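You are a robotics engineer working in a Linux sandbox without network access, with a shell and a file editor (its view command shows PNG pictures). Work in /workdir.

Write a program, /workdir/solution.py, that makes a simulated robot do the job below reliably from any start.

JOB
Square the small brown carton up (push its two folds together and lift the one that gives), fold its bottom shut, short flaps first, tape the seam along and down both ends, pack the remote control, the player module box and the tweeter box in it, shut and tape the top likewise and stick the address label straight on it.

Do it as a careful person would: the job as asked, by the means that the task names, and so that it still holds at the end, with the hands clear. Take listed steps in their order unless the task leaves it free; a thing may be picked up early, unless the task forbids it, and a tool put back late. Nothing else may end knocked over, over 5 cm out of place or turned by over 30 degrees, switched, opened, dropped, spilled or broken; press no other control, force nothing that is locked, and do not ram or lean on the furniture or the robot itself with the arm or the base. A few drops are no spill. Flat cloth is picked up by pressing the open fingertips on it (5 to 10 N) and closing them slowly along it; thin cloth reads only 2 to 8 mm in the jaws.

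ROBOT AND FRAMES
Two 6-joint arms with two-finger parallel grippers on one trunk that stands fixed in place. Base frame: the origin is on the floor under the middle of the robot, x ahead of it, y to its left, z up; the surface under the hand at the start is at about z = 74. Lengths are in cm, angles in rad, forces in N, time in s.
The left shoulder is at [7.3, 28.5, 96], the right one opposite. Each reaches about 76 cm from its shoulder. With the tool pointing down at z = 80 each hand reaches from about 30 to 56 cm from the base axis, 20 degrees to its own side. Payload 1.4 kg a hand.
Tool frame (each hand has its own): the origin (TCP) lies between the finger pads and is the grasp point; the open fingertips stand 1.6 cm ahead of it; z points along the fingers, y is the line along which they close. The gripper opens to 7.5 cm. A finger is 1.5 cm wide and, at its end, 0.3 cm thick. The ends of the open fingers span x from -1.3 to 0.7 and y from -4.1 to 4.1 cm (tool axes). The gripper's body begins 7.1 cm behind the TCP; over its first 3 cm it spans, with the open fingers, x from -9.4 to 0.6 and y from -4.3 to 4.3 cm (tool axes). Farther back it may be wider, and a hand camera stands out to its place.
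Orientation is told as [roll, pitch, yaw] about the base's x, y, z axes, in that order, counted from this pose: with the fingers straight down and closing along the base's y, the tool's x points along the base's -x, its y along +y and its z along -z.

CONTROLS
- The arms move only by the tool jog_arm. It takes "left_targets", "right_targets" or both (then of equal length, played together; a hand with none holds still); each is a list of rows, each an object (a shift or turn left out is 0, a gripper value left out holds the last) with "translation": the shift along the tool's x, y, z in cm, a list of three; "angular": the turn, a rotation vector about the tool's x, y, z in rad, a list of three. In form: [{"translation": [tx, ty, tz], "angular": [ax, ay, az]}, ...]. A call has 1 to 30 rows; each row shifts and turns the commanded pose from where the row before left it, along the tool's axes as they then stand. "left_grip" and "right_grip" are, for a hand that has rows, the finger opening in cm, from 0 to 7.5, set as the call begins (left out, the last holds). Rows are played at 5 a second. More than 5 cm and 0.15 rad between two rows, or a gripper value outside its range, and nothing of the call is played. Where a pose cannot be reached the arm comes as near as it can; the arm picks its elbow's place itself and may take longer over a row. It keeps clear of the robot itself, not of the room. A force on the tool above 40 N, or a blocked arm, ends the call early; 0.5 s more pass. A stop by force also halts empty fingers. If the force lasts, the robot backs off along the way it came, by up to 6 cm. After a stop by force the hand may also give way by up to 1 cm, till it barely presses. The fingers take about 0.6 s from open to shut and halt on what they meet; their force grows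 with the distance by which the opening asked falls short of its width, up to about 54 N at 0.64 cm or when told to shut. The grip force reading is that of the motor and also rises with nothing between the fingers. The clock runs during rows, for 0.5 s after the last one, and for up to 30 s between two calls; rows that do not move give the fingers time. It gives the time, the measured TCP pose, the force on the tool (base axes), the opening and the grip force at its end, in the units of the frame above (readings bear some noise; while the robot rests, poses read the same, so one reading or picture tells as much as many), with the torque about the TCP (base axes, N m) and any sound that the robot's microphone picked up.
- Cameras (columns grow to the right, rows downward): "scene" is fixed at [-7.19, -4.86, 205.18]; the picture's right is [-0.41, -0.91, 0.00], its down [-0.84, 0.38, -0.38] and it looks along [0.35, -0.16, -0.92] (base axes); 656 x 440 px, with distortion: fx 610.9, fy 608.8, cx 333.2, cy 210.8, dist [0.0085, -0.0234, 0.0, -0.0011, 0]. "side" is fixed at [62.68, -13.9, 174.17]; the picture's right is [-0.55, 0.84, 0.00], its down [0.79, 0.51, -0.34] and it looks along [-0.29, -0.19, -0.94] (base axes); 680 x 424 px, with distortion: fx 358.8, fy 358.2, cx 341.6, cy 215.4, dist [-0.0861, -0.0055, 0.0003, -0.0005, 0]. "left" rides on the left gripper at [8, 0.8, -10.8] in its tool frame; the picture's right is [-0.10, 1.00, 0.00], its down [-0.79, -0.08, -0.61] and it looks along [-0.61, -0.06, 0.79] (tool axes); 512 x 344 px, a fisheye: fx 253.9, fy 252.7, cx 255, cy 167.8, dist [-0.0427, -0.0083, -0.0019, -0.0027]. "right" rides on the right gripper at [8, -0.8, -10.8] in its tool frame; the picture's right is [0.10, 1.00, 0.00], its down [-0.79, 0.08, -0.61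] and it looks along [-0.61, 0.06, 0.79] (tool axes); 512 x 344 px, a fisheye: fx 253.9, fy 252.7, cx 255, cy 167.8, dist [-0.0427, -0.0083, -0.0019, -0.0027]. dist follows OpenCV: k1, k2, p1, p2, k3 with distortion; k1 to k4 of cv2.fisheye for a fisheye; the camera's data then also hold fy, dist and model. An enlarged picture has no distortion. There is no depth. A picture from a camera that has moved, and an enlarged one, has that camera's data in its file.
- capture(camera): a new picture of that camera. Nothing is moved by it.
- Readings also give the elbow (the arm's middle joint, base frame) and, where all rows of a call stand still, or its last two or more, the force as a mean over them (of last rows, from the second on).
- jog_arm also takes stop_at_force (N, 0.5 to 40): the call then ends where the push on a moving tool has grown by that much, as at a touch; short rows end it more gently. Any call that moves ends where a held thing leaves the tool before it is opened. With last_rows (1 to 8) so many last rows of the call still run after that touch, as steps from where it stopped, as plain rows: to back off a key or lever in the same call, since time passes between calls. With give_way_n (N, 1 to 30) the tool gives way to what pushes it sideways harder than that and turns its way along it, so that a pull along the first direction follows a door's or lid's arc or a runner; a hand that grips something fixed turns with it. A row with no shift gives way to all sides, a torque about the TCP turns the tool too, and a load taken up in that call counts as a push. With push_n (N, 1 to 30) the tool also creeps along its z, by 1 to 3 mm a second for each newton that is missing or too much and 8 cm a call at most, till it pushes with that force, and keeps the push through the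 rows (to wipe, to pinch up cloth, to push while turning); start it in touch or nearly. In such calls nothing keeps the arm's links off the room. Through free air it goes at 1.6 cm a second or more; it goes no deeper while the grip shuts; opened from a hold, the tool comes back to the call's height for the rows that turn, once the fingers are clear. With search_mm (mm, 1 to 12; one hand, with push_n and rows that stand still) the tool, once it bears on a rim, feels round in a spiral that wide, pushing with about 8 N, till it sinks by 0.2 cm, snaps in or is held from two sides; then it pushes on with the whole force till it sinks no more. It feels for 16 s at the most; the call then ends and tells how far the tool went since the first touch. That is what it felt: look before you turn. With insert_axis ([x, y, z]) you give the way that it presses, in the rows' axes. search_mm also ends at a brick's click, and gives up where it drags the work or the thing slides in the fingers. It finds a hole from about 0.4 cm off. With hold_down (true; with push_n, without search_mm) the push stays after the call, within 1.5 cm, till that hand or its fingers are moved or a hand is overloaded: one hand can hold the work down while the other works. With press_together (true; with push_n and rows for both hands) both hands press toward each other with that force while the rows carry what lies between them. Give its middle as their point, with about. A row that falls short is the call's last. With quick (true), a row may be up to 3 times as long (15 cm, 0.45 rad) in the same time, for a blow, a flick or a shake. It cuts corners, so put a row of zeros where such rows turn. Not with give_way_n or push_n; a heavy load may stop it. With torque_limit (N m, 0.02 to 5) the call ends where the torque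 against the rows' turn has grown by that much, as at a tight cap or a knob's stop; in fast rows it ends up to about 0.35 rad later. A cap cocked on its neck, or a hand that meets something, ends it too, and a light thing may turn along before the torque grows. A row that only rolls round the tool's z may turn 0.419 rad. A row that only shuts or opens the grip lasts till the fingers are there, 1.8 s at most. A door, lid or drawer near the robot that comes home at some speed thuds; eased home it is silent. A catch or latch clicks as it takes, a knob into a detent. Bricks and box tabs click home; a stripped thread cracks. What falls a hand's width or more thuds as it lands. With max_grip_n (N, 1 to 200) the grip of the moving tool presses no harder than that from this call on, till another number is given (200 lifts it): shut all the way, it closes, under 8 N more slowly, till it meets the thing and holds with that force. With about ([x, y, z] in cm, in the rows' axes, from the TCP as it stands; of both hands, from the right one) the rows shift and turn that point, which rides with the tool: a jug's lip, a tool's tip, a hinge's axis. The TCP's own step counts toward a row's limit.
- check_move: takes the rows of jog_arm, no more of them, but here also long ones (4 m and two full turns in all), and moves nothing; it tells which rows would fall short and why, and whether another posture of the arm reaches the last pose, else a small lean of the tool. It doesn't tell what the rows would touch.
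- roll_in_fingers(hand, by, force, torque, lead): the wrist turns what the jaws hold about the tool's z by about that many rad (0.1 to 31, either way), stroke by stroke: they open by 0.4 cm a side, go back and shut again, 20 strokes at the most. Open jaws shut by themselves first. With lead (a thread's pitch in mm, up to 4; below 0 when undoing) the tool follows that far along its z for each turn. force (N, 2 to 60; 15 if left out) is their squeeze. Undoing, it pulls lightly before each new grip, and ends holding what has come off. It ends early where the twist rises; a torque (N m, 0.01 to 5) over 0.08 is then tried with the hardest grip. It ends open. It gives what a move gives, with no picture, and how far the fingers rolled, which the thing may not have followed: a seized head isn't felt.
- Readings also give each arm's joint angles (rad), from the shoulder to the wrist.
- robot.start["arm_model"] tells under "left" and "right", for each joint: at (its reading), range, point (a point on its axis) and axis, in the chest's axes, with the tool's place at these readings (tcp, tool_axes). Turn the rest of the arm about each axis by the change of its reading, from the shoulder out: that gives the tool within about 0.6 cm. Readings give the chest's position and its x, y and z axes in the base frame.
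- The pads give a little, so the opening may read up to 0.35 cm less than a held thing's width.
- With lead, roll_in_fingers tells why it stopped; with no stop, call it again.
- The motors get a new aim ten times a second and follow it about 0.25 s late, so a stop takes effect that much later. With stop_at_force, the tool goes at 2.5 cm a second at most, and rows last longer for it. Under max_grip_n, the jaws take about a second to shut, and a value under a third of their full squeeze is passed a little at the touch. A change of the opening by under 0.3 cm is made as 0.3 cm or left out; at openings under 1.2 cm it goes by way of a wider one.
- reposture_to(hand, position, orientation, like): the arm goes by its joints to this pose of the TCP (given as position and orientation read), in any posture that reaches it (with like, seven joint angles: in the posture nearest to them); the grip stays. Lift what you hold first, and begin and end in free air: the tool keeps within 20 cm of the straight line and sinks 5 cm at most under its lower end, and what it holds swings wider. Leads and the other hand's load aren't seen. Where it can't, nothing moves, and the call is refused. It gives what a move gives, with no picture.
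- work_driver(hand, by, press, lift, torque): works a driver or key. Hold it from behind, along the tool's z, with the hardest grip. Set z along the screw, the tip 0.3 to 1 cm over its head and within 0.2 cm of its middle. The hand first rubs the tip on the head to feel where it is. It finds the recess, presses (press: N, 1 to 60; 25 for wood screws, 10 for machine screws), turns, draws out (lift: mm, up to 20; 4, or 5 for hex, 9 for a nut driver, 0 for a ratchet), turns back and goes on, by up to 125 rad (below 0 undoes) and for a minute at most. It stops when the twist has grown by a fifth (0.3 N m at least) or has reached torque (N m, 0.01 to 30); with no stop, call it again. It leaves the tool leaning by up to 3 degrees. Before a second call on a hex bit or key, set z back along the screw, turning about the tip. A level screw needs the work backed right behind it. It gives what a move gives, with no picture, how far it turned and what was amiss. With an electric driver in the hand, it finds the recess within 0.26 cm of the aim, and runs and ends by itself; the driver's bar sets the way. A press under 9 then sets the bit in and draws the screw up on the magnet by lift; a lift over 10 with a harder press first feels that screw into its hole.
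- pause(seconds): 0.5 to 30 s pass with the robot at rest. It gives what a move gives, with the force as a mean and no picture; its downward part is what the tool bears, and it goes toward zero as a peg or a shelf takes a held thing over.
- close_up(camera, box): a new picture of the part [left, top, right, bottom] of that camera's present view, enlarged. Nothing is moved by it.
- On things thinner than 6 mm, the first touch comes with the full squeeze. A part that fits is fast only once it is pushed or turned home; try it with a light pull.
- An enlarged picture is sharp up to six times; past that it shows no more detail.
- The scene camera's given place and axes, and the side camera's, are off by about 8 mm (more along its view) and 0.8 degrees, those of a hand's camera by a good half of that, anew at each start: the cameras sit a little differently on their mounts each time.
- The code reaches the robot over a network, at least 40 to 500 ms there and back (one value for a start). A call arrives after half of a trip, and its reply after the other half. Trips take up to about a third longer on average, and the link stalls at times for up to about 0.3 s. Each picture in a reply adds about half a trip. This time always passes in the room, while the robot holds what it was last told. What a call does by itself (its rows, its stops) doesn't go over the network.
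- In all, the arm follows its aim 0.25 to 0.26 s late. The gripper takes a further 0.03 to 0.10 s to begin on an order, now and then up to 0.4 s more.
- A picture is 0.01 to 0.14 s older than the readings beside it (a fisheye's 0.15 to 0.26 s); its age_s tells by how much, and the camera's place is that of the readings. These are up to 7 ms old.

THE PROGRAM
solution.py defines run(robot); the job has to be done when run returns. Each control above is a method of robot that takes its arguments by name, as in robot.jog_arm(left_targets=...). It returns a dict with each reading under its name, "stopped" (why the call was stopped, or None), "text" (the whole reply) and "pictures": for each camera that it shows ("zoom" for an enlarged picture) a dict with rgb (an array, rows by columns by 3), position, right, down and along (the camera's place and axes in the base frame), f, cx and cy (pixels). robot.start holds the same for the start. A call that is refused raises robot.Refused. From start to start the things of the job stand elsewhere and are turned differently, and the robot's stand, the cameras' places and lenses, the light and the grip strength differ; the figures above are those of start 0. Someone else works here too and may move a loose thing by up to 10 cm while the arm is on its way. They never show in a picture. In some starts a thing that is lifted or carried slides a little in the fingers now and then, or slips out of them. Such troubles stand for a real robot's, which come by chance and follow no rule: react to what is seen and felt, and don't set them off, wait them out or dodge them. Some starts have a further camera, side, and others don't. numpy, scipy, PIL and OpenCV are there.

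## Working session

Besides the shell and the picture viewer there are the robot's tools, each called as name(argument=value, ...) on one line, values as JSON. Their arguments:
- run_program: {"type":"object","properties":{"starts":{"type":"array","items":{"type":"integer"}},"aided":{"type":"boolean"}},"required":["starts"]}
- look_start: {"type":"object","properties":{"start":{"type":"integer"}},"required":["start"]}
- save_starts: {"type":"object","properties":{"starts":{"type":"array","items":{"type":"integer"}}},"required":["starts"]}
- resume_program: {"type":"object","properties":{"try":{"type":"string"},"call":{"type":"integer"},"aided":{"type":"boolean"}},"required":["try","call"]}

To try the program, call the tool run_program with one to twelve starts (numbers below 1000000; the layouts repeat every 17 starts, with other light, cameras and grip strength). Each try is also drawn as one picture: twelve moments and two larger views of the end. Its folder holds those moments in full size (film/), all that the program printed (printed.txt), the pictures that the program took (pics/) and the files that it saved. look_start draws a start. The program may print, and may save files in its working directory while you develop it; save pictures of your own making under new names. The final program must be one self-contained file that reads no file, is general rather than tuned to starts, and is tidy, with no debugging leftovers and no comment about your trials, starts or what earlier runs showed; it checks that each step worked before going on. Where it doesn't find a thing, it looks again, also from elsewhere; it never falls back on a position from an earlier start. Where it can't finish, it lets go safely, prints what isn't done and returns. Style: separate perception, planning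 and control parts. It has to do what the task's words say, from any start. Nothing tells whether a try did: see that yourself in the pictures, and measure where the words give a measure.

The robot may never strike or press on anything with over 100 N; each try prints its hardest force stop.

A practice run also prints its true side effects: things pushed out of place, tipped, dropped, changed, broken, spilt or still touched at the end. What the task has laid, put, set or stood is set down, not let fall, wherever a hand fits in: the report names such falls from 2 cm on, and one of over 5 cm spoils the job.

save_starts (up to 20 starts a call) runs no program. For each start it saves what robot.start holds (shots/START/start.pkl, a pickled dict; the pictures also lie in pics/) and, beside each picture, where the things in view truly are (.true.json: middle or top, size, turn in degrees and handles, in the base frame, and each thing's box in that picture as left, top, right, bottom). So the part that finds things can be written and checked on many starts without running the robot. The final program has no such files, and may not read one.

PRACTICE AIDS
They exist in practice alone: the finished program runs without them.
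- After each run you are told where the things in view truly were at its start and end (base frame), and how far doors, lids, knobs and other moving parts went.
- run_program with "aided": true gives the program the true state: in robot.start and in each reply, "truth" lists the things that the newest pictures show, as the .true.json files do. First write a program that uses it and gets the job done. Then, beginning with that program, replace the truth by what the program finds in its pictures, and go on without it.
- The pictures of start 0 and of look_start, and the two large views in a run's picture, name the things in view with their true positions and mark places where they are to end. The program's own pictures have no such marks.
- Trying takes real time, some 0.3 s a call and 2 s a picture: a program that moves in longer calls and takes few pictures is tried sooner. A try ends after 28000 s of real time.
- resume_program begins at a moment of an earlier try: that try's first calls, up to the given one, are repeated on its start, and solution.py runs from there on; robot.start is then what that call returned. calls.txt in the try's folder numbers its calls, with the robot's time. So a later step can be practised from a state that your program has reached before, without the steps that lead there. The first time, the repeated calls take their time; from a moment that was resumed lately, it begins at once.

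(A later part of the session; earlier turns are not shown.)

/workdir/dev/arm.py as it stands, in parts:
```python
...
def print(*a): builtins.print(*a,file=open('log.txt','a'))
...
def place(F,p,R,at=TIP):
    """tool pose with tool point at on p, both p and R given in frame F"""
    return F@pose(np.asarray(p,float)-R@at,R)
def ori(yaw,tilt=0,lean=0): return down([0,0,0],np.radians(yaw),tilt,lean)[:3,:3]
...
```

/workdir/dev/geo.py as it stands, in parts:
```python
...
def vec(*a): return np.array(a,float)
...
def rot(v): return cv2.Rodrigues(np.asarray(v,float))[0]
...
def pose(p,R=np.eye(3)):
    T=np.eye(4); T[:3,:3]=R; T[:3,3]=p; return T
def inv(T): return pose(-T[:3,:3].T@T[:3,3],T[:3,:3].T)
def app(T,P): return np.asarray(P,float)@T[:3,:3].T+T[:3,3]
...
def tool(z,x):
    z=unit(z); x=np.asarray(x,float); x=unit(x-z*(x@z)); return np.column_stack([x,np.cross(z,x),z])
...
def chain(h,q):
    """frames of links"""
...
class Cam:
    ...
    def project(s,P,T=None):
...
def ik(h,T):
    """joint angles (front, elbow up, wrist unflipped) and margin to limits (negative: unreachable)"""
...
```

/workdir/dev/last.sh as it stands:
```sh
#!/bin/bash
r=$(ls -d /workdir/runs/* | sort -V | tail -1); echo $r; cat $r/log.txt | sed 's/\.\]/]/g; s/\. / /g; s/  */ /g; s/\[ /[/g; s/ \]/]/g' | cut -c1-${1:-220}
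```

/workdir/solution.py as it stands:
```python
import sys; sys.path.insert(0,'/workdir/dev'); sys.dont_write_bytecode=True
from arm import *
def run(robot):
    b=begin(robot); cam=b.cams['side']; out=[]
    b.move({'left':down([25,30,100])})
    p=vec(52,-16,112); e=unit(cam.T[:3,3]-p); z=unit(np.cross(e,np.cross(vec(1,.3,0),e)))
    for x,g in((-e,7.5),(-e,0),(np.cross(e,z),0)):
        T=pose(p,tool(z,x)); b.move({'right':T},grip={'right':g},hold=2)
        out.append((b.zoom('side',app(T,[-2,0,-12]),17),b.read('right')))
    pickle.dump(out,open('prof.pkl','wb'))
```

```bash
cd /workdir; dev/last.sh; cat > tmp/prof.py <<'EOF'
import sys,pickle,glob; sys.path.insert(0,'/workdir/dev')
from geo import *
out=pickle.load(open(sorted(glob.glob('/workdir/runs/*/prof.pkl'))[-1],'rb')); ims=[]; S=18
for i,(c,T) in enumerate(out):
    zz,aa=np.meshgrid(np.arange(-32,5,1/S),np.arange(-13,13,1/S),indexing='ij')
    P=np.stack([aa*(i==2),aa*(i<2),zz],-1); uv=c.project(app(T,P)).astype(np.float32)
    im=cv2.remap(c.rgb,uv[...,0],uv[...,1],cv2.INTER_LINEAR); im=(255*(im/255.)**.6).astype(np.uint8)
    for z in range(-30,5,2):
        for a in range(-12,13,2): cv2.circle(im,(int((a+13)*S),int((z+32)*S)),3 if a==0 or z%10==0 else 1,(255,0,0),-1)
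    ims.append(im)
cv2.imwrite('/workdir/tmp/a.png',np.hstack(ims)[...,::-1])
EOF
python3 tmp/prof.py
```

```text
/workdir/runs/033_start12cat: /workdir/runs/033_start12/log.txt: No such file or directory
```

View /workdir/tmp/a.png

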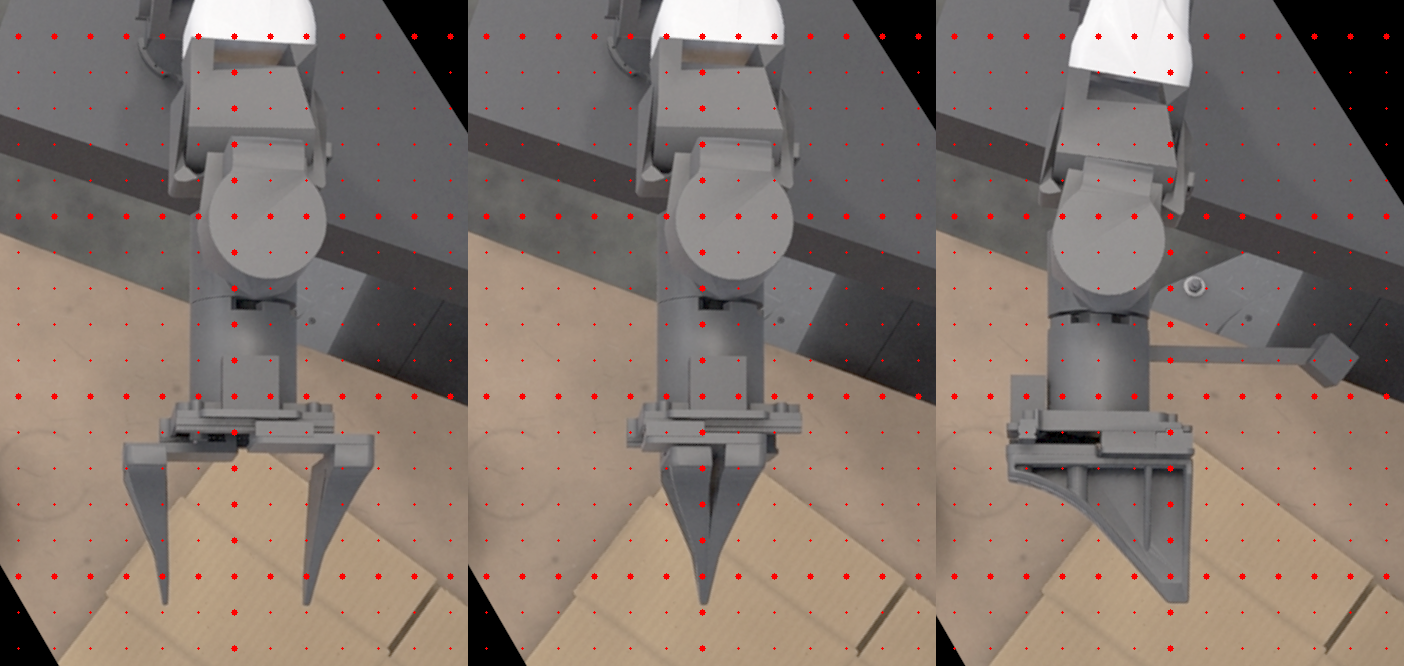

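```bash
cd /workdir
cat > dev/body.py <<'EOF'
from geo import *
FINGER=np.array([[-.3,.2,1.1,.6],[-.8,.4,-.5,1.],[-.3,.6,-2.4,1.],[-2.6,.6,-2.3,1.1],[-.5,1.2,-4.9,1.3],[-3,1.2,-4.7,1.4],[-5.6,1.2,-5.4,1.4],[-8.1,1.2,-6.3,1.3]])
HAND=np.array([[x,y,-8,1.7] for x in(-7.7,-4.4,-1) for y in(-2.9,0,2.9)]+[[-4.4,0,-11.8,3.2],[-7.8,0,-11,1.9],[-4.4,0,-16.6,3.5],[2,0,-12.4,.9],[5,0,-12.4,.9],[8.4,0,-12,1.7]])
def spheres(h,q,w=0):
    F=chain(h,q); T=F[6]
    S=[np.c_[app(T,np.c_[FINGER[:,0],s*(FINGER[:,1]+w/2),FINGER[:,2]]),FINGER[:,3]] for s in(1,-1)]
    S.append(np.c_[app(T,HAND[:,:3]),HAND[:,3]])
    S.append([[*app(F[4],[-4.5,0,0]),3.4],[*F[3][:3,3],4.6]])
    S.append([[*app(F[2],[-6,0,z]),3.7] for z in(3,8,13,18)]); S.append([[*F[2][:3,3],4.8]]+[[*app(F[1],[0,0,z]),4] for z in(12,19)])
    return np.vstack(S)
NAMES=['tip']+['finger']*7+['tip']+['finger']*7+['plate']*9+['motor']*3+['stalk']*2+['camera','yawmotor','wrist']+['forearm']*4+['elbow','upper','upper']
def gap_spheres(A,B):
    D=np.linalg.norm(A[:,None,:3]-B[None,:,:3],axis=2)-A[:,None,3]-B[None,:,3]; i,j=np.unravel_index(D.argmin(),D.shape); return D[i,j],i,j
def gap_box(S,T,half):
    P=np.abs(app(inv(T),S[:,:3]))-half; return np.linalg.norm(np.maximum(P,0),axis=1)+np.minimum(P.max(1),0)-S[:,3]
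PLATE=(pose([4,0,85]),vec(12,40,3))
def audit(poses,w={}):
    """poses: hand -> T; text of margins"""
    poses={h:T[0] if isinstance(T,tuple) else T for h,T in poses.items()}
    Q={h:ik(h,T) for h,T in poses.items()}; S={h:spheres(h,Q[h][0],w.get(h,0)) for h in poses}; o=[]
    for h in poses:
        g=gap_box(S[h][:-3],*PLATE); z=S[h][:,2]-S[h][:,3]-74
        o.append(f"{h[0]} m{Q[h][1]:.2f} q{Q[h][0][2:].round(1)} plate{g.min():.0f} tab{z.min():.0f}")
    if len(S)==2: d,i,j=gap_spheres(S['left'],S['right']); o.append(f'gap {d:.1f} {NAMES[i]}/{NAMES[j]}')
    return ' | '.join(o)
EOF
cat > tmp/p1.py <<'EOF'
import sys; sys.path.insert(0,'/workdir/dev')
from arm import *
from body import *
import builtins; print=builtins.print
def corner(F,lam,phi,s=-1,du=7.5,r=4.2):
    Hn=pose([0,-7.15,0],rot(-X*phi)); return F@Hn@pose([s*du,0,r],tool([-s*np.sin(lam),0,-np.cos(lam)],[s*np.cos(lam),0,-np.sin(lam)]))
for c,yaw in(((40.5,-2.5),-91),((38,-18),-100),((38,-18),-115)):
    F=pose([*c,90.8],rot(Z*np.radians(yaw))); print(c,yaw)
    for lam in(1.0,1.15,1.3):
        for phi in(0,.8): print(' ',lam,phi,audit({'left':corner(F,lam,phi),'right':place(F,[0,1.5,-.5],ori(90,.2))},{'right':7.5}))
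EOF
python3 tmp/p1.py
```

```text
(40.5, -2.5) -91
  1.0 0 l m0.66 q[2.1 0.4 0.9 0.9] plate17 tab19 | r m0.35 q[1.1 1.2 0.1 0.7] plate19 tab16 | gap 5.3 finger/finger
  1.0 0.8 l m0.15 q[1.3 1.4 1.2 1. ] plate19 tab18 | r m0.35 q[1.1 1.2 0.1 0.7] plate19 tab16 | gap 1.2 finger/finger
  1.15 0 l m0.52 q[2.2 0.2 1.  0.8] plate17 tab17 | r m0.35 q[1.1 1.2 0.1 0.7] plate19 tab16 | gap 5.4 finger/finger
  1.15 0.8 l m0.26 q[1.5 1.1 1.3 0.8] plate17 tab16 | r m0.35 q[1.1 1.2 0.1 0.7] plate19 tab16 | gap 1.7 finger/finger
  1.3 0 l m0.39 q[ 2.4 -0.1  1.1  0.7] plate16 tab14 | r m0.35 q[1.1 1.2 0.1 0.7] plate19 tab16 | gap 5.4 finger/finger
  1.3 0.8 l m0.16 q[1.8 0.5 1.4 0.5] plate16 tab15 | r m0.35 q[1.1 1.2 0.1 0.7] plate19 tab16 | gap 2.3 finger/finger
(38, -18) -100
  1.0 0 l m0.77 q[1.8 0.3 0.8 0.7] plate17 tab19 | r m0.58 q[1.7 1.  0.1 0.5] plate17 tab16 | gap 5.3 finger/finger
  1.0 0.8 l m0.21 q[0.8 1.2 1.2 0.6] plate19 tab18 | r m0.58 q[1.7 1.  0.1 0.5] plate17 tab16 | gap 1.2 finger/finger
  1.15 0 l m0.66 q[1.9 0.  0.9 0.6] plate17 tab17 | r m0.58 q[1.7 1.  0.1 0.5] plate17 tab16 | gap 5.4 finger/finger
  1.15 0.8 l m0.28 q[1.3 0.6 1.3 0.3] plate18 tab16 | r m0.58 q[1.7 1.  0.1 0.5] plate17 tab16 | gap 1.7 finger/finger
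  1.3 0 l m0.56 q[ 2.1 -0.3  1.   0.4] plate16 tab14 | r m0.58 q[1.7 1.  0.1 0.5] plate17 tab16 | gap 5.4 finger/finger
  1.3 0.8 l m0.27 q[ 1.6 -0.1  1.3 -0.2] plate17 tab15 | r m0.58 q[1.7 1.  0.1 0.5] plate17 tab16 | gap 2.3 finger/finger
(38, -18) -115
  1.0 0 l m0.58 q[1.4 0.8 1.  1.1] plate19 tab19 | r m0.55 q[1.7 1.  0.1 0.7] plate17 tab16 | gap 5.3 finger/finger
  1.0 0.8 l m-0.68 q[0.2 2.1 1.1 1.2] plate15 tab16 | r m0.55 q[1.7 1.  0.1 0.7] plate17 tab16 | gap 3.3 finger/finger
  1.15 0 l m0.43 q[1.5 0.6 1.1 1.1] plate19 tab17 | r m0.55 q[1.7 1.  0.1 0.7] plate17 tab16 | gap 5.4 finger/finger
  1.15 0.8 l m-0.45 q[0.2 2.  1.3 1.2] plate17 tab15 | r m0.55 q[1.7 1.  0.1 0.7] plate17 tab16 | gap 3.6 finger/finger
  1.3 0 l m0.29 q[1.6 0.4 1.2 1. ] plate19 tab14 | r m0.55 q[1.7 1.  0.1 0.7] plate17 tab16 | gap 5.4 finger/finger
  1.3 0.8 l m-0.26 q[0.2 1.8 1.4 1. ] plate20 tab14 | r m0.55 q[1.7 1.  0.1 0.7] plate17 tab16 | gap 3.1 finger/finger
```

```bash
cd /workdir; wc -l dev/*.py solution.py; cat dev/geo.py
```

```text
  181 dev/arm.py
   25 dev/body.py
   41 dev/dcal.py
   29 dev/dry.py
  100 dev/geo.py
   10 solution.py
  386 total
import numpy as np, cv2
from scipy.spatial.transform import Rotation as Rot
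X,Y,Z=np.eye(3)
R0=np.diag([-1.,1.,-1.])
def vec(*a): return np.array(a,float)
def unit(v):
    v=np.asarray(v,float); return v/np.linalg.norm(v)
def rot(v): return cv2.Rodrigues(np.asarray(v,float))[0]
def rotvec(R): return Rot.from_matrix(R).as_rotvec()
def pose(p,R=np.eye(3)):
    T=np.eye(4); T[:3,:3]=R; T[:3,3]=p; return T
def inv(T): return pose(-T[:3,:3].T@T[:3,3],T[:3,:3].T)
def app(T,P): return np.asarray(P,float)@T[:3,:3].T+T[:3,3]
def rpy2R(o): return Rot.from_euler('xyz',o).as_matrix()@R0
def R2rpy(R): return Rot.from_matrix(R@R0).as_euler('xyz')
def tool(z,x):
    z=unit(z); x=np.asarray(x,float); x=unit(x-z*(x@z)); return np.column_stack([x,np.cross(z,x),z])
def hdir(a): return vec(np.cos(a),np.sin(a),0)
def interp(A,B,s): return pose(A[:3,3]*(1-s)+B[:3,3]*s, A[:3,:3]@rot(s*rotvec(A[:3,:3].T@B[:3,:3])))
BASE={'left':vec(6,30,96),'right':vec(6,-30,96)}
SIGN={'left':-1,'right':1}
LO=vec(-2.583,-1.536,0.035,-1.536,0.035,-2.059); HI=vec(3.019,2.059,3.054,1.536,3.107,2.059)
# canonical joints: yaw (ccw), shoulder, elbow, wrist pitch, wrist yaw (0 straight), roll
def chain(h,q):
    """frames of links"""
    F=[]
    T=pose(BASE[h],rot(Z*q[0])); F.append(T)
    T=T@pose([2,0,0],rot(Y*q[1])); F.append(T)
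    T=T@pose([0,0,26.4],rot(Y*q[2])); F.append(T)
    T=T@pose([-6,0,24.5],rot(Y*q[3])); F.append(T)
    T=T@pose([0,0,7.4],rot(X*q[4])); F.append(T)
    T=T@pose([0,0,3.55],rot(Z*q[5])); F.append(T)
    F.append(T@pose([4.4,0,13.08]))
    return F
def fk(h,q): return chain(h,q)[-1]
def canon(h,j):
    s=SIGN[h]
    return vec(s*j[0],j[1],j[3],j[4],s*(j[5]-np.pi/2),s*j[6])
def uncanon(h,q):
    s=SIGN[h]
    return [s*q[0],q[1],0,q[2],q[3],s*q[4]+np.pi/2,s*q[5]]
class Cam:
    def __init__(s,p):
        s.rgb=p.get('rgb'); s.T=pose(np.array(p['position'],float),np.column_stack([p['right'],p['down'],p['along']]))
        u,_,vt=np.linalg.svd(s.T[:3,:3]); s.T[:3,:3]=u@vt
        s.fx=p['f']; s.fy=p.get('fy',p['f']); s.cx=p['cx']; s.cy=p['cy']
        s.fish=p.get('model')=='fisheye'; s.dist=np.array(p.get('dist',np.zeros(5)),float)
    def project(s,P,T=None):
        T=s.T if T is None else T
        Q=(np.asarray(P,float)-T[:3,3])@T[:3,:3]; k=s.dist
        x,y,z=Q[...,0],Q[...,1],Q[...,2]
        if s.fish:
            r=np.hypot(x,y)+1e-12; t=np.arctan2(r,z); t2=t*t
            d=t*(1+t2*(k[0]+t2*(k[1]+t2*(k[2]+t2*k[3]))))/r
            a,b=x*d,y*d
        else:
            z=np.maximum(z,1e-3); x=x/z;y=y/z; r2=np.minimum(x*x+y*y,2.5); d=1+r2*(k[0]+r2*(k[1]+r2*k[4]))
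            a=x*d+2*k[2]*x*y+k[3]*(r2+2*x*x); b=y*d+k[2]*(r2+2*y*y)+2*k[3]*x*y
        return np.stack([s.fx*a+s.cx,s.fy*b+s.cy],-1)
    def rays(s,uv,T=None):
        T=s.T if T is None else T
        uv=np.asarray(uv,float); a=(uv[...,0]-s.cx)/s.fx; b=(uv[...,1]-s.cy)/s.fy; k=s.dist
        if s.fish:
            d=np.hypot(a,b)+1e-12; t=d.copy()
            for _ in range(8):
                t2=t*t; t=d/(1+t2*(k[0]+t2*(k[1]+t2*(k[2]+t2*k[3]))))
            v=np.stack([a/d*np.sin(t),b/d*np.sin(t),np.cos(t)],-1)
        else:
            x,y=a,b
            for _ in range(8):
                r2=x*x+y*y; d=1+r2*(k[0]+r2*(k[1]+r2*k[4]))
                x,y=(a-2*k[2]*x*y-k[3]*(r2+2*x*x))/d,(b-k[2]*(r2+2*y*y)-2*k[3]*x*y)/d
            v=np.stack([x,y,np.ones_like(x)],-1); v/=np.linalg.norm(v,axis=-1,keepdims=True)
        return v@T[:3,:3].T
    def on_plane(s,uv,z,T=None):
        T=s.T if T is None else T
        d=s.rays(uv,T); return T[:3,3]+d*((z-T[2,3])/d[...,2:3])
def wrap(a): return (a+np.pi)%(2*np.pi)-np.pi
FORE=np.hypot(6,24.5); FA=np.arctan2(6,24.5)
def ik(h,T):
    """joint angles (front, elbow up, wrist unflipped) and margin to limits (negative: unreachable)"""
    R=T[:3,:3]; W=T[:3,3]-R@vec(4.4,0,16.63)-BASE[h]
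    q0=np.arctan2(W[1],W[0]); c,s=np.cos(q0),np.sin(q0)
    M=np.array([[c,s,0],[-s,c,0],[0,0,1]])@R
    z=M[:,2]; q4=-np.arcsin(np.clip(z[1],-1,1)); pitch=np.arctan2(z[0],z[2])%(2*np.pi)
    if pitch>1.75*np.pi: pitch-=2*np.pi
    q5=np.arctan2(M[1,0],M[1,1])
    r=np.hypot(W[0],W[1])-2-7.4*np.sin(pitch); d=W[2]-7.4*np.cos(pitch)
    D=np.hypot(r,d); ce=(D*D-26.4**2-FORE**2)/(2*26.4*FORE)
    e=np.arccos(np.clip(ce,-1,1))
    q1=np.arctan2(r,d)-np.arctan2(FORE*np.sin(e),26.4+FORE*np.cos(e)); q2=e+FA
    q=vec(q0,q1,q2,pitch-q1-q2,q4,q5)
    lim=np.array([[-2.583,-1.536,0.035,-1.536,-1.536,-2.059],[2.583,2.059,3.054,1.536,1.536,2.059]])
    m=min((q-lim[0]).min(),(lim[1]-q).min(),(26.4+FORE-D)/10)
    return q,m
def jac(h,q,p=None):
    """6x6 jacobian (m, rad) at point p (default TCP)"""
    F=chain(h,q); p=F[6][:3,3] if p is None else p
    ax=[F[0][:3,2],F[1][:3,1],F[2][:3,1],F[3][:3,1],F[4][:3,0],F[5][:3,2]]
    return np.array([np.r_[np.cross(a,p-f[:3,3])/100,a] for a,f in zip(ax,F)]).T
```

```bash
cd /workdir; cat dev/arm.py
```

```text
import numpy as np, pickle, os
from geo import *
np.set_printoptions(precision=2,suppress=True,linewidth=200)
H=('left','right'); K=vec(80,80,80,10,10,10)
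import builtins
def print(*a): builtins.print(*a,file=open('log.txt','a'))
class Bot:
    def __init__(s,robot,state=None):
        s.robot=robot; s.n=0; s.r=dict(robot.start); s.truth={}; s.log=[]
        s.cmd={}; s.off={h:np.zeros(6) for h in H}; s.bias={h:np.eye(4) for h in H}; s.aim={}; s.w={h:np.zeros(6) for h in H}
        if state: s.__dict__.update(state)
        else:
            for h in H: s.cmd[h]=s.read(h); s.aim[h]=s.read(h)
        s._take(robot.start)
    def state(s): return {k:v for k,v in s.__dict__.items() if k not in('robot','log')}
    def mark(s,name=''):
        pickle.dump(s.state(),open(f'state_{s.n}.pkl','wb')); print('MARK',name,'call',s.n,'t',s.r['clock'])
    def _take(s,r):
        if 'left_position' in r: s.r={k:v for k,v in r.items() if k!='pictures'}
        s.fresh={t['name'].replace('small brown carton','C').strip():t for t in r.get('truth',[])}; s.truth.update(s.fresh)
    def call(s,name,**k):
        s.n+=1
        r=getattr(s.robot,name)(**k); s._take(r)
        extra=[l for l in r.get('text','').splitlines() if l.strip() and not l.startswith(('clock','left_','right_','chest','left joints','right joints','truth','truly'))]
        if extra and name not in('capture','close_up'): print(s.n,'TEXT',' / '.join(extra)[:400])
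        return r
    def read(s,h): return pose(s.r[h+'_position'],rpy2R(s.r[h+'_orientation']))
    def true(s,h): return fk(h,ik(h,s.read(h))[0]+s.off[h])
    def tocmd(s,h,T,w=None):
        T0=T
        for k in range(60):
            q,m=ik(h,T); qc=q-s.off[h]+s.flex(h,q,w); ax=hdir(q[0]+np.pi/2)
            if qc[3]>1.52 or q[2]<.3: d=-ax
            elif qc[3]<-1.52: d=ax
            elif abs(qc[5])>2.04: d=-np.sign(qc[5])*T[:3,2]
            else: break
            p=app(T,TIP); R=rot(d*.015)@T[:3,:3]; T=pose(p-R@TIP,R)
        if k and getattr(s,'warned',-1)!=s.n: print(s.n,'UNREACHABLE, turned',round(k*.015,2),h,T0[:3,3],ik(h,T0)[0]); s.warned=s.n
        return inv(s.bias[h])@fk(h,qc)
    def flex(s,h,q,w):
        if w is None: return 0
        d=jac(h,q).T@w/K
        return d
    def learn(s,h,g=.5):
        D=inv(s.bias[h]@s.cmd[h])@s.read(h); s.bias[h]=s.bias[h]@s.cmd[h]@interp(np.eye(4),D,g)@inv(s.cmd[h])
    def angles(s):
        nm=lambda k:''.join('K' if w=='back' else w[0].upper() if i==0 else w[0] for i,w in enumerate(k.split()[1:3]))
        return ' '.join(f"{nm(k)}={t['now']:.0f}" for k,t in sorted(s.truth.items()) if 'now' in t and k in s.fresh and abs(t['now'])>.6 and 'back wall' not in k)
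    def q(s,h): return canon(h,s.r[h+'_joint angles'])
    def force(s,h): return np.array(s.r[h+'_ft_force'])
    def err(s,h):
        A=s.true(h); B=s.aim[h]; return A[:3,3]-B[:3,3], np.degrees(rotvec(A[:3,:3]@B[:3,:3].T))
    def show(s,tag,hs=H):
        print(s.n,tag,'|'.join(f" {h[0]} p{s.true(h)[:3,3].round(1)} e{s.err(h)[0].round(1)} a{np.linalg.norm(s.err(h)[1]):.1f} F{s.force(h).round()} g{s.r[h+'_grip_width']:.1f}" for h in hs), s.r.get('sound',''),s.angles())
    def play(s,paths,grip={},**k):
        """paths: hand -> list of poses, one a row"""
        n=max(len(p) for p in paths.values()); r=None
        for i in range(0,n,30):
            a=dict(k); way={}
            for h,p in paths.items():
                p=list(p)+[p[-1]]*(n-len(p)); rows=[]
                way[h]=[s.cmd[h]]
                for T in p[i:i+30]:
                    if isinstance(T,tuple): T,s.w[h]=T
                    s.aim[h]=T; T=s.tocmd(h,T,s.w[h]); way[h].append(T)
                    D=inv(s.cmd[h])@T; s.cmd[h]=T
                    rows.append({'translation':D[:3,3].tolist(),'angular':rotvec(D[:3,:3]).tolist()})
                a[h+'_targets']=rows
                if h in grip: a[h+'_grip']=grip[h]
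            r=s.call('jog_arm',**a)
            if not r['stopped']: pickle.dump({h:(s.bias[h]@s.cmd[h],s.read(h),r[h+'_ft_force'],r[h+'_torque']) for h in H},open('hist.pkl','ab'))
            if r['stopped']:
                for h in paths:
                    now=inv(s.bias[h])@s.read(h); C=[interp(A,B,x) for A,B in zip(way[h],way[h][1:]) for x in np.linspace(0,1,11)]
                    s.cmd[h]=min(C,key=lambda T:np.linalg.norm(T[:3,3]-now[:3,3])+10*np.linalg.norm(T[:3,:3]-now[:3,:3]))
                    q=ik(h,s.bias[h]@s.cmd[h])[0]+s.off[h]; s.aim[h]=fk(h,q-s.flex(h,ik(h,s.true(h))[0],s.w[h]))
                print('STOP',r['stopped'][:90])
                break
        return r
    def move(s,goals,step=4.,turn=.12,grip={},hold=0,**k):
        """goals: hand -> pose or list of waypoints (same count)"""
        goals={h:(g if isinstance(g,list) else [g]) for h,g in goals.items()}
        cur={h:(s.aim[h],s.w[h]) for h in goals}; paths={h:[] for h in goals}
        for i in range(max(len(g) for g in goals.values())):
            nx={h:g[min(i,len(g)-1)] for h,g in goals.items()}
            nx={h:g if isinstance(g,tuple) else (g,cur[h][1]) for h,g in nx.items()}
            n=1
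            for h in goals:
                A,B=s.tocmd(h,*cur[h]),s.tocmd(h,*nx[h])
                n=max(n,int(np.ceil(max(np.linalg.norm(A[:3,3]-B[:3,3])/step,np.linalg.norm(rotvec(A[:3,:3].T@B[:3,:3]))/turn)-1e-6)))
            for h in goals: paths[h]+=[(interp(cur[h][0],nx[h][0],x),cur[h][1]*(1-x)+nx[h][1]*x) for x in np.arange(1,n+1)/n]
            cur=nx
        for h in goals: paths[h]+=[cur[h]]*hold
        return s.play(paths,grip,**k)
    def grip(s,h,w,**k): return s.play({h:[s.aim[h]]*2},{h:w},**k)
    def repose(s,h,T):
        q,m=ik(h,T)
        r=s.call('reposture_to',hand=h,position=T[:3,3].tolist(),orientation=R2rpy(T[:3,:3]).tolist(),like=[float(x) for x in uncanon(h,q)]); s.cmd[h]=inv(s.bias[h])@T; s.aim[h]=s.true(h); return r
    def snap(s,c):
        r=s.call('capture',camera=c); return Cam(r['pictures'][c])
    def zoom(s,c,P,rad):
        cam=Cam(s.robot.start['pictures'][c]) if not hasattr(s,'cams') else s.cams[c]
        uv=cam.project(P); w=rad*cam.fx/np.linalg.norm(P-cam.T[:3,3]); Hh,W=cam.rgb.shape[:2]
        b=[max(0,uv[0]-w*1.3),max(0,uv[1]-w),min(W,uv[0]+w*1.3),min(Hh,uv[1]+w)]
        r=s.call('close_up',camera=c,box=[int(x) for x in b]); return Cam(r['pictures']['zoom'])
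def down(p,yaw=0,tilt=0,roll=0):
    """tool pointing down, body toward yaw; tilt>0 points the fingers outward along yaw"""
    return pose(p,rot(Z*yaw)@rot(-Y*tilt)@rot(X*roll)@R0)
def begin(robot,frm=None):
    if frm:
        b=Bot(robot,pickle.load(open(f'/workdir/runs/{frm[0]}/state_{frm[1]}.pkl','rb')))
    else:
        b=Bot(robot); b.cams={c:Cam(p) for c,p in robot.start['pictures'].items() if c in('scene','side')}
    return b
TIP=vec(-.3,0,1.6)
def push(T,F,at=TIP):
    """pose with the force F (base axes) exerted at the tool point at"""
    F=np.asarray(F,float); return (T,np.r_[F,np.cross(T[:3,:3]@at/100,F)])
ROLLER=vec(14.15,-5.05,0)
def gun_frame(t): return pose([*t['centre'][:2],76.9],rot(Z*np.radians(t['yaw'])))
def gun_grip(x,tau,dz=-.6): return down([x,-1.65,dz],0,tau)
def gun_pose(p,s,gam):
    """roller centre p, travel direction s, gun x at gam (deg) from -s toward up"""
    g=np.radians(gam); x=-np.cos(g)*s+np.sin(g)*Z; z=np.cross(-s,Z); R=np.column_stack([x,np.cross(z,x),z]); return pose(p-R@ROLLER,R)
def look(h,c,p,up=Z):
    """tool pose that puts the hand camera at c looking at p"""
    s=1 if h=='left' else -1
    M=pose([8,.8*s,-10.8],np.column_stack([[-.1*s,1,0],[-.79,-.08*s,-.61],[-.61,-.06*s,.79]])); u,_,vt=np.linalg.svd(M[:3,:3]); M[:3,:3]=u@vt
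    a=unit(np.asarray(p)-c); r=unit(np.cross(a,up)); return pose(c,np.column_stack([r,np.cross(a,r),a]))@inv(M)
def closeup(b,h,P,rad):
    """enlarged picture of hand camera h around P"""
    c=b.snap(h); uv=c.project(P); w=rad*c.fx/np.linalg.norm(P-c.T[:3,3])
    box=[max(0,uv[0]-w*1.3),max(0,uv[1]-w),min(512,uv[0]+w*1.3),min(344,uv[1]+w)]
    if box[2]-box[0]>20 and box[3]-box[1]>20: return Cam(b.call('close_up',camera=h,box=[int(x) for x in box])['pictures']['zoom'])
def gun_gripR(x,tau,dz=-.6): return down([x,-1.65,dz],np.pi,-tau)
def best_look(h,c,p):
    a=unit(np.asarray(p)-c); C=[look(h,c,p,rot(a*t)@Z) for t in np.linspace(-np.pi,np.pi,36)]
    return max(C,key=lambda T:ik(h,T)[1])
def up(z): return pose([0,0,z])
def joint_path(b,h,T,n=12):
    q0=ik(h,b.aim[h])[0]; q1=ik(h,T)[0]; return [fk(h,q0+(q1-q0)*x) for x in np.arange(1,n+1)/n]
COM=vec(1.5,-.3,0); GW=4.3
def gun_load(G,Tg,F=np.zeros(3)):
    """tool pose and wrench for gun pose G with force F exerted at the roller"""
    T=G@Tg; w=GW*Z; p=T[:3,3]
    return (T,np.r_[w+F,np.cross(app(G,COM)-p,w)/100+np.cross(app(G,ROLLER)-p,F)/100])
def lying_frame(b):
    t=b.truth['C right wall']; ax=np.array(t['axis']); v=-unit([ax[0],ax[1],0]); u=np.cross(v,Z)
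    return pose(vec(*t['pivot'][:2],74)-10*u,np.column_stack([u,v,Z]))
def place(F,p,R,at=TIP):
    """tool pose with tool point at on p, both p and R given in frame F"""
    return F@pose(np.asarray(p,float)-R@at,R)
def ori(yaw,tilt=0,lean=0): return down([0,0,0],np.radians(yaw),tilt,lean)[:3,:3]
def felt(b,h,at=TIP):
    """force exerted, from the joints' deflection"""
    R=b.read(h); qc,qr=ik(h,b.bias[h]@b.cmd[h])[0],ik(h,R)[0]; J=jac(h,qr,app(R,at))[:3]; W=np.diag([1,1,1,3,3,3.])
    return np.linalg.lstsq(W@J.T,W@((qc-qr)*K),rcond=None)[0]
def tube_frame(b):
    """centre of the tube; x to the right wall, y to the top flaps, z to the back wall"""
    T=b.truth; c=lambda k:np.array(T['C '+k]['centre']); pv=lambda k:np.array(T['C '+k]['pivot'])
    u=unit(c('right wall')-c('left wall')); w=-unit(T['C right wall']['axis']); n=unit(np.cross(u,w))
    return pose((c('right wall')+c('left wall'))/2,np.column_stack([np.cross(w,n),w,n]))
def tube_state(b):
    C=tube_frame(b); y=C[:3,1]; yaw=np.arctan2(C[1,0],C[0,0]); v=hdir(yaw+np.pi/2)
    return C[:3,3],yaw,np.degrees(np.arctan2(-y[2],y@v))
def pinch(c,yaw,gap,f,fz=0,tilt=.3):
    F=pose(c,rot(Z*yaw)); u=F[:3,0]
    return {h:push(place(F,[s*(10.3+gap),0,0],ori(90,tilt,s*.6)),-s*f*u+fz*Z) for h,s in(('left',-1),('right',1))}
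def seq(L): return {h:[g[h] for g in L] for h in L[0]}

def check(b,goals):
    a={}
    for h,T in goals.items():
        T=T[0] if isinstance(T,tuple) else T
        D=inv(b.cmd[h])@b.tocmd(h,T); a[h+'_targets']=[{'translation':D[:3,3].tolist(),'angular':rotvec(D[:3,:3]).tolist()}]
    return b.call('check_move',**a)
def top_frame(b,h=4.9):
    c,yaw,a=tube_state(b); return pose(c+h*Z,rot(Z*yaw))
def report(b,t):
    b.snap('side'); c,yw,a=tube_state(b); F=top_frame(b)
    print(b.n,t,c.round(1),round(np.degrees(yw)),'roll',round(a),b.angles(),*[app(inv(F),app(b.true(h),TIP)).round(1) for h in H],*[(felt(b,h)@rot(Z*yw)).round(1) for h in H])
```

```bash
cd /workdir; cat solution.py; cat tmp/p1.py; cat dev/body.py; cat dev/dry.py; ls; ls runs 2>/dev/null | tail -5
```

```text
import sys; sys.path.insert(0,'/workdir/dev'); sys.dont_write_bytecode=True
from arm import *
def run(robot):
    b=begin(robot); cam=b.cams['side']; out=[]
    b.move({'left':down([25,30,100])})
    p=vec(52,-16,112); e=unit(cam.T[:3,3]-p); z=unit(np.cross(e,np.cross(vec(1,.3,0),e)))
    for x,g in((-e,7.5),(-e,0),(np.cross(e,z),0)):
        T=pose(p,tool(z,x)); b.move({'right':T},grip={'right':g},hold=2)
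        out.append((b.zoom('side',app(T,[-2,0,-12]),17),b.read('right')))
    pickle.dump(out,open('prof.pkl','wb'))
import sys; sys.path.insert(0,'/workdir/dev')
from arm import *
from body import *
import builtins; print=builtins.print
def corner(F,lam,phi,s=-1,du=7.5,r=4.2):
    Hn=pose([0,-7.15,0],rot(-X*phi)); return F@Hn@pose([s*du,0,r],tool([-s*np.sin(lam),0,-np.cos(lam)],[s*np.cos(lam),0,-np.sin(lam)]))
for c,yaw in(((40.5,-2.5),-91),((38,-18),-100),((38,-18),-115)):
    F=pose([*c,90.8],rot(Z*np.radians(yaw))); print(c,yaw)
    for lam in(1.0,1.15,1.3):
        for phi in(0,.8): print(' ',lam,phi,audit({'left':corner(F,lam,phi),'right':place(F,[0,1.5,-.5],ori(90,.2))},{'right':7.5}))
from geo import *
FINGER=np.array([[-.3,.2,1.1,.6],[-.8,.4,-.5,1.],[-.3,.6,-2.4,1.],[-2.6,.6,-2.3,1.1],[-.5,1.2,-4.9,1.3],[-3,1.2,-4.7,1.4],[-5.6,1.2,-5.4,1.4],[-8.1,1.2,-6.3,1.3]])
HAND=np.array([[x,y,-8,1.7] for x in(-7.7,-4.4,-1) for y in(-2.9,0,2.9)]+[[-4.4,0,-11.8,3.2],[-7.8,0,-11,1.9],[-4.4,0,-16.6,3.5],[2,0,-12.4,.9],[5,0,-12.4,.9],[8.4,0,-12,1.7]])
def spheres(h,q,w=0):
    F=chain(h,q); T=F[6]
    S=[np.c_[app(T,np.c_[FINGER[:,0],s*(FINGER[:,1]+w/2),FINGER[:,2]]),FINGER[:,3]] for s in(1,-1)]
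    S.append(np.c_[app(T,HAND[:,:3]),HAND[:,3]])
    S.append([[*app(F[4],[-4.5,0,0]),3.4],[*F[3][:3,3],4.6]])
    S.append([[*app(F[2],[-6,0,z]),3.7] for z in(3,8,13,18)]); S.append([[*F[2][:3,3],4.8]]+[[*app(F[1],[0,0,z]),4] for z in(12,19)])
    return np.vstack(S)
NAMES=['tip']+['finger']*7+['tip']+['finger']*7+['plate']*9+['motor']*3+['stalk']*2+['camera','yawmotor','wrist']+['forearm']*4+['elbow','upper','upper']
def gap_spheres(A,B):
    D=np.linalg.norm(A[:,None,:3]-B[None,:,:3],axis=2)-A[:,None,3]-B[None,:,3]; i,j=np.unravel_index(D.argmin(),D.shape); return D[i,j],i,j
def gap_box(S,T,half):
    P=np.abs(app(inv(T),S[:,:3]))-half; return np.linalg.norm(np.maximum(P,0),axis=1)+np.minimum(P.max(1),0)-S[:,3]
PLATE=(pose([4,0,85]),vec(12,40,3))
def audit(poses,w={}):
    """poses: hand -> T; text of margins"""
    poses={h:T[0] if isinstance(T,tuple) else T for h,T in poses.items()}
    Q={h:ik(h,T) for h,T in poses.items()}; S={h:spheres(h,Q[h][0],w.get(h,0)) for h in poses}; o=[]
    for h in poses:
        g=gap_box(S[h][:-3],*PLATE); z=S[h][:,2]-S[h][:,3]-74
        o.append(f"{h[0]} m{Q[h][1]:.2f} q{Q[h][0][2:].round(1)} plate{g.min():.0f} tab{z.min():.0f}")
    if len(S)==2: d,i,j=gap_spheres(S['left'],S['right']); o.append(f'gap {d:.1f} {NAMES[i]}/{NAMES[j]}')
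    return ' | '.join(o)
import sys,pickle,json,glob,runpy,os
sys.path.insert(0,'/workdir/dev')
from geo import *
class Fake:
    class Refused(Exception): pass
    def __init__(s,n,frm=None):
        s.start=pickle.load(open(f'/workdir/shots/{n}/start.pkl','rb')); s.start['truth']=list(pickle.load(open('/workdir/tmp/M.pkl','rb'))[n%17].values())
        if frm: s.start.update(pickle.load(open(frm,'rb'))['r'])
        s.r={k:v for k,v in s.start.items() if k!='pictures'}; s.r['stopped']=None
        s.T={h:pose(s.r[h+'_position'],rpy2R(s.r[h+'_orientation'])) for h in('left','right')}
    def rep(s):
        for h,T in s.T.items(): s.r[h+'_position']=list(T[:3,3]); s.r[h+'_orientation']=list(R2rpy(T[:3,:3])); s.r[h+'_joint angles']=uncanon(h,ik(h,T)[0])
        return dict(s.r)
    def jog_arm(s,**k):
        for h in s.T:
            for r in k.get(h+'_targets',[]):
                assert np.linalg.norm(r['translation'])<=5 and np.linalg.norm(r['angular'])<=.15,r
                s.T[h]=s.T[h]@pose(r['translation'],rot(r['angular']))
        return s.rep()
    def reposture_to(s,hand,position,orientation,like=None): s.T[hand]=pose(position,rpy2R(orientation)); return s.rep()
    def check_move(s,**k): return {'stopped':None}
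    def pause(s,**k): return s.rep()
    def capture(s,camera): return {'pictures':{camera:s.start['pictures'][camera]},'stopped':None}
    def close_up(s,camera,box): return {'pictures':{'zoom':s.start['pictures'][camera]},'stopped':None}
os.makedirs('/workdir/tmp/dry',exist_ok=True); os.chdir('/workdir/tmp/dry')
import dcal; dcal.calibrate=lambda h,d,F:(np.zeros(6),np.eye(4))
import arm; arm.print=print; arm.Bot.show=lambda *a,**k:None
g=runpy.run_path('/workdir/solution.py'); f=g.get('FROM')
g['run'](Fake(int(sys.argv[1]),f and f'/workdir/runs/{f[0]}/state_{f[1]}.pkl'))
dev
pics
runs
shots
solution.py
start0
tmp
029_start12
030_start12
031_start12
032_start12
033_start12
```

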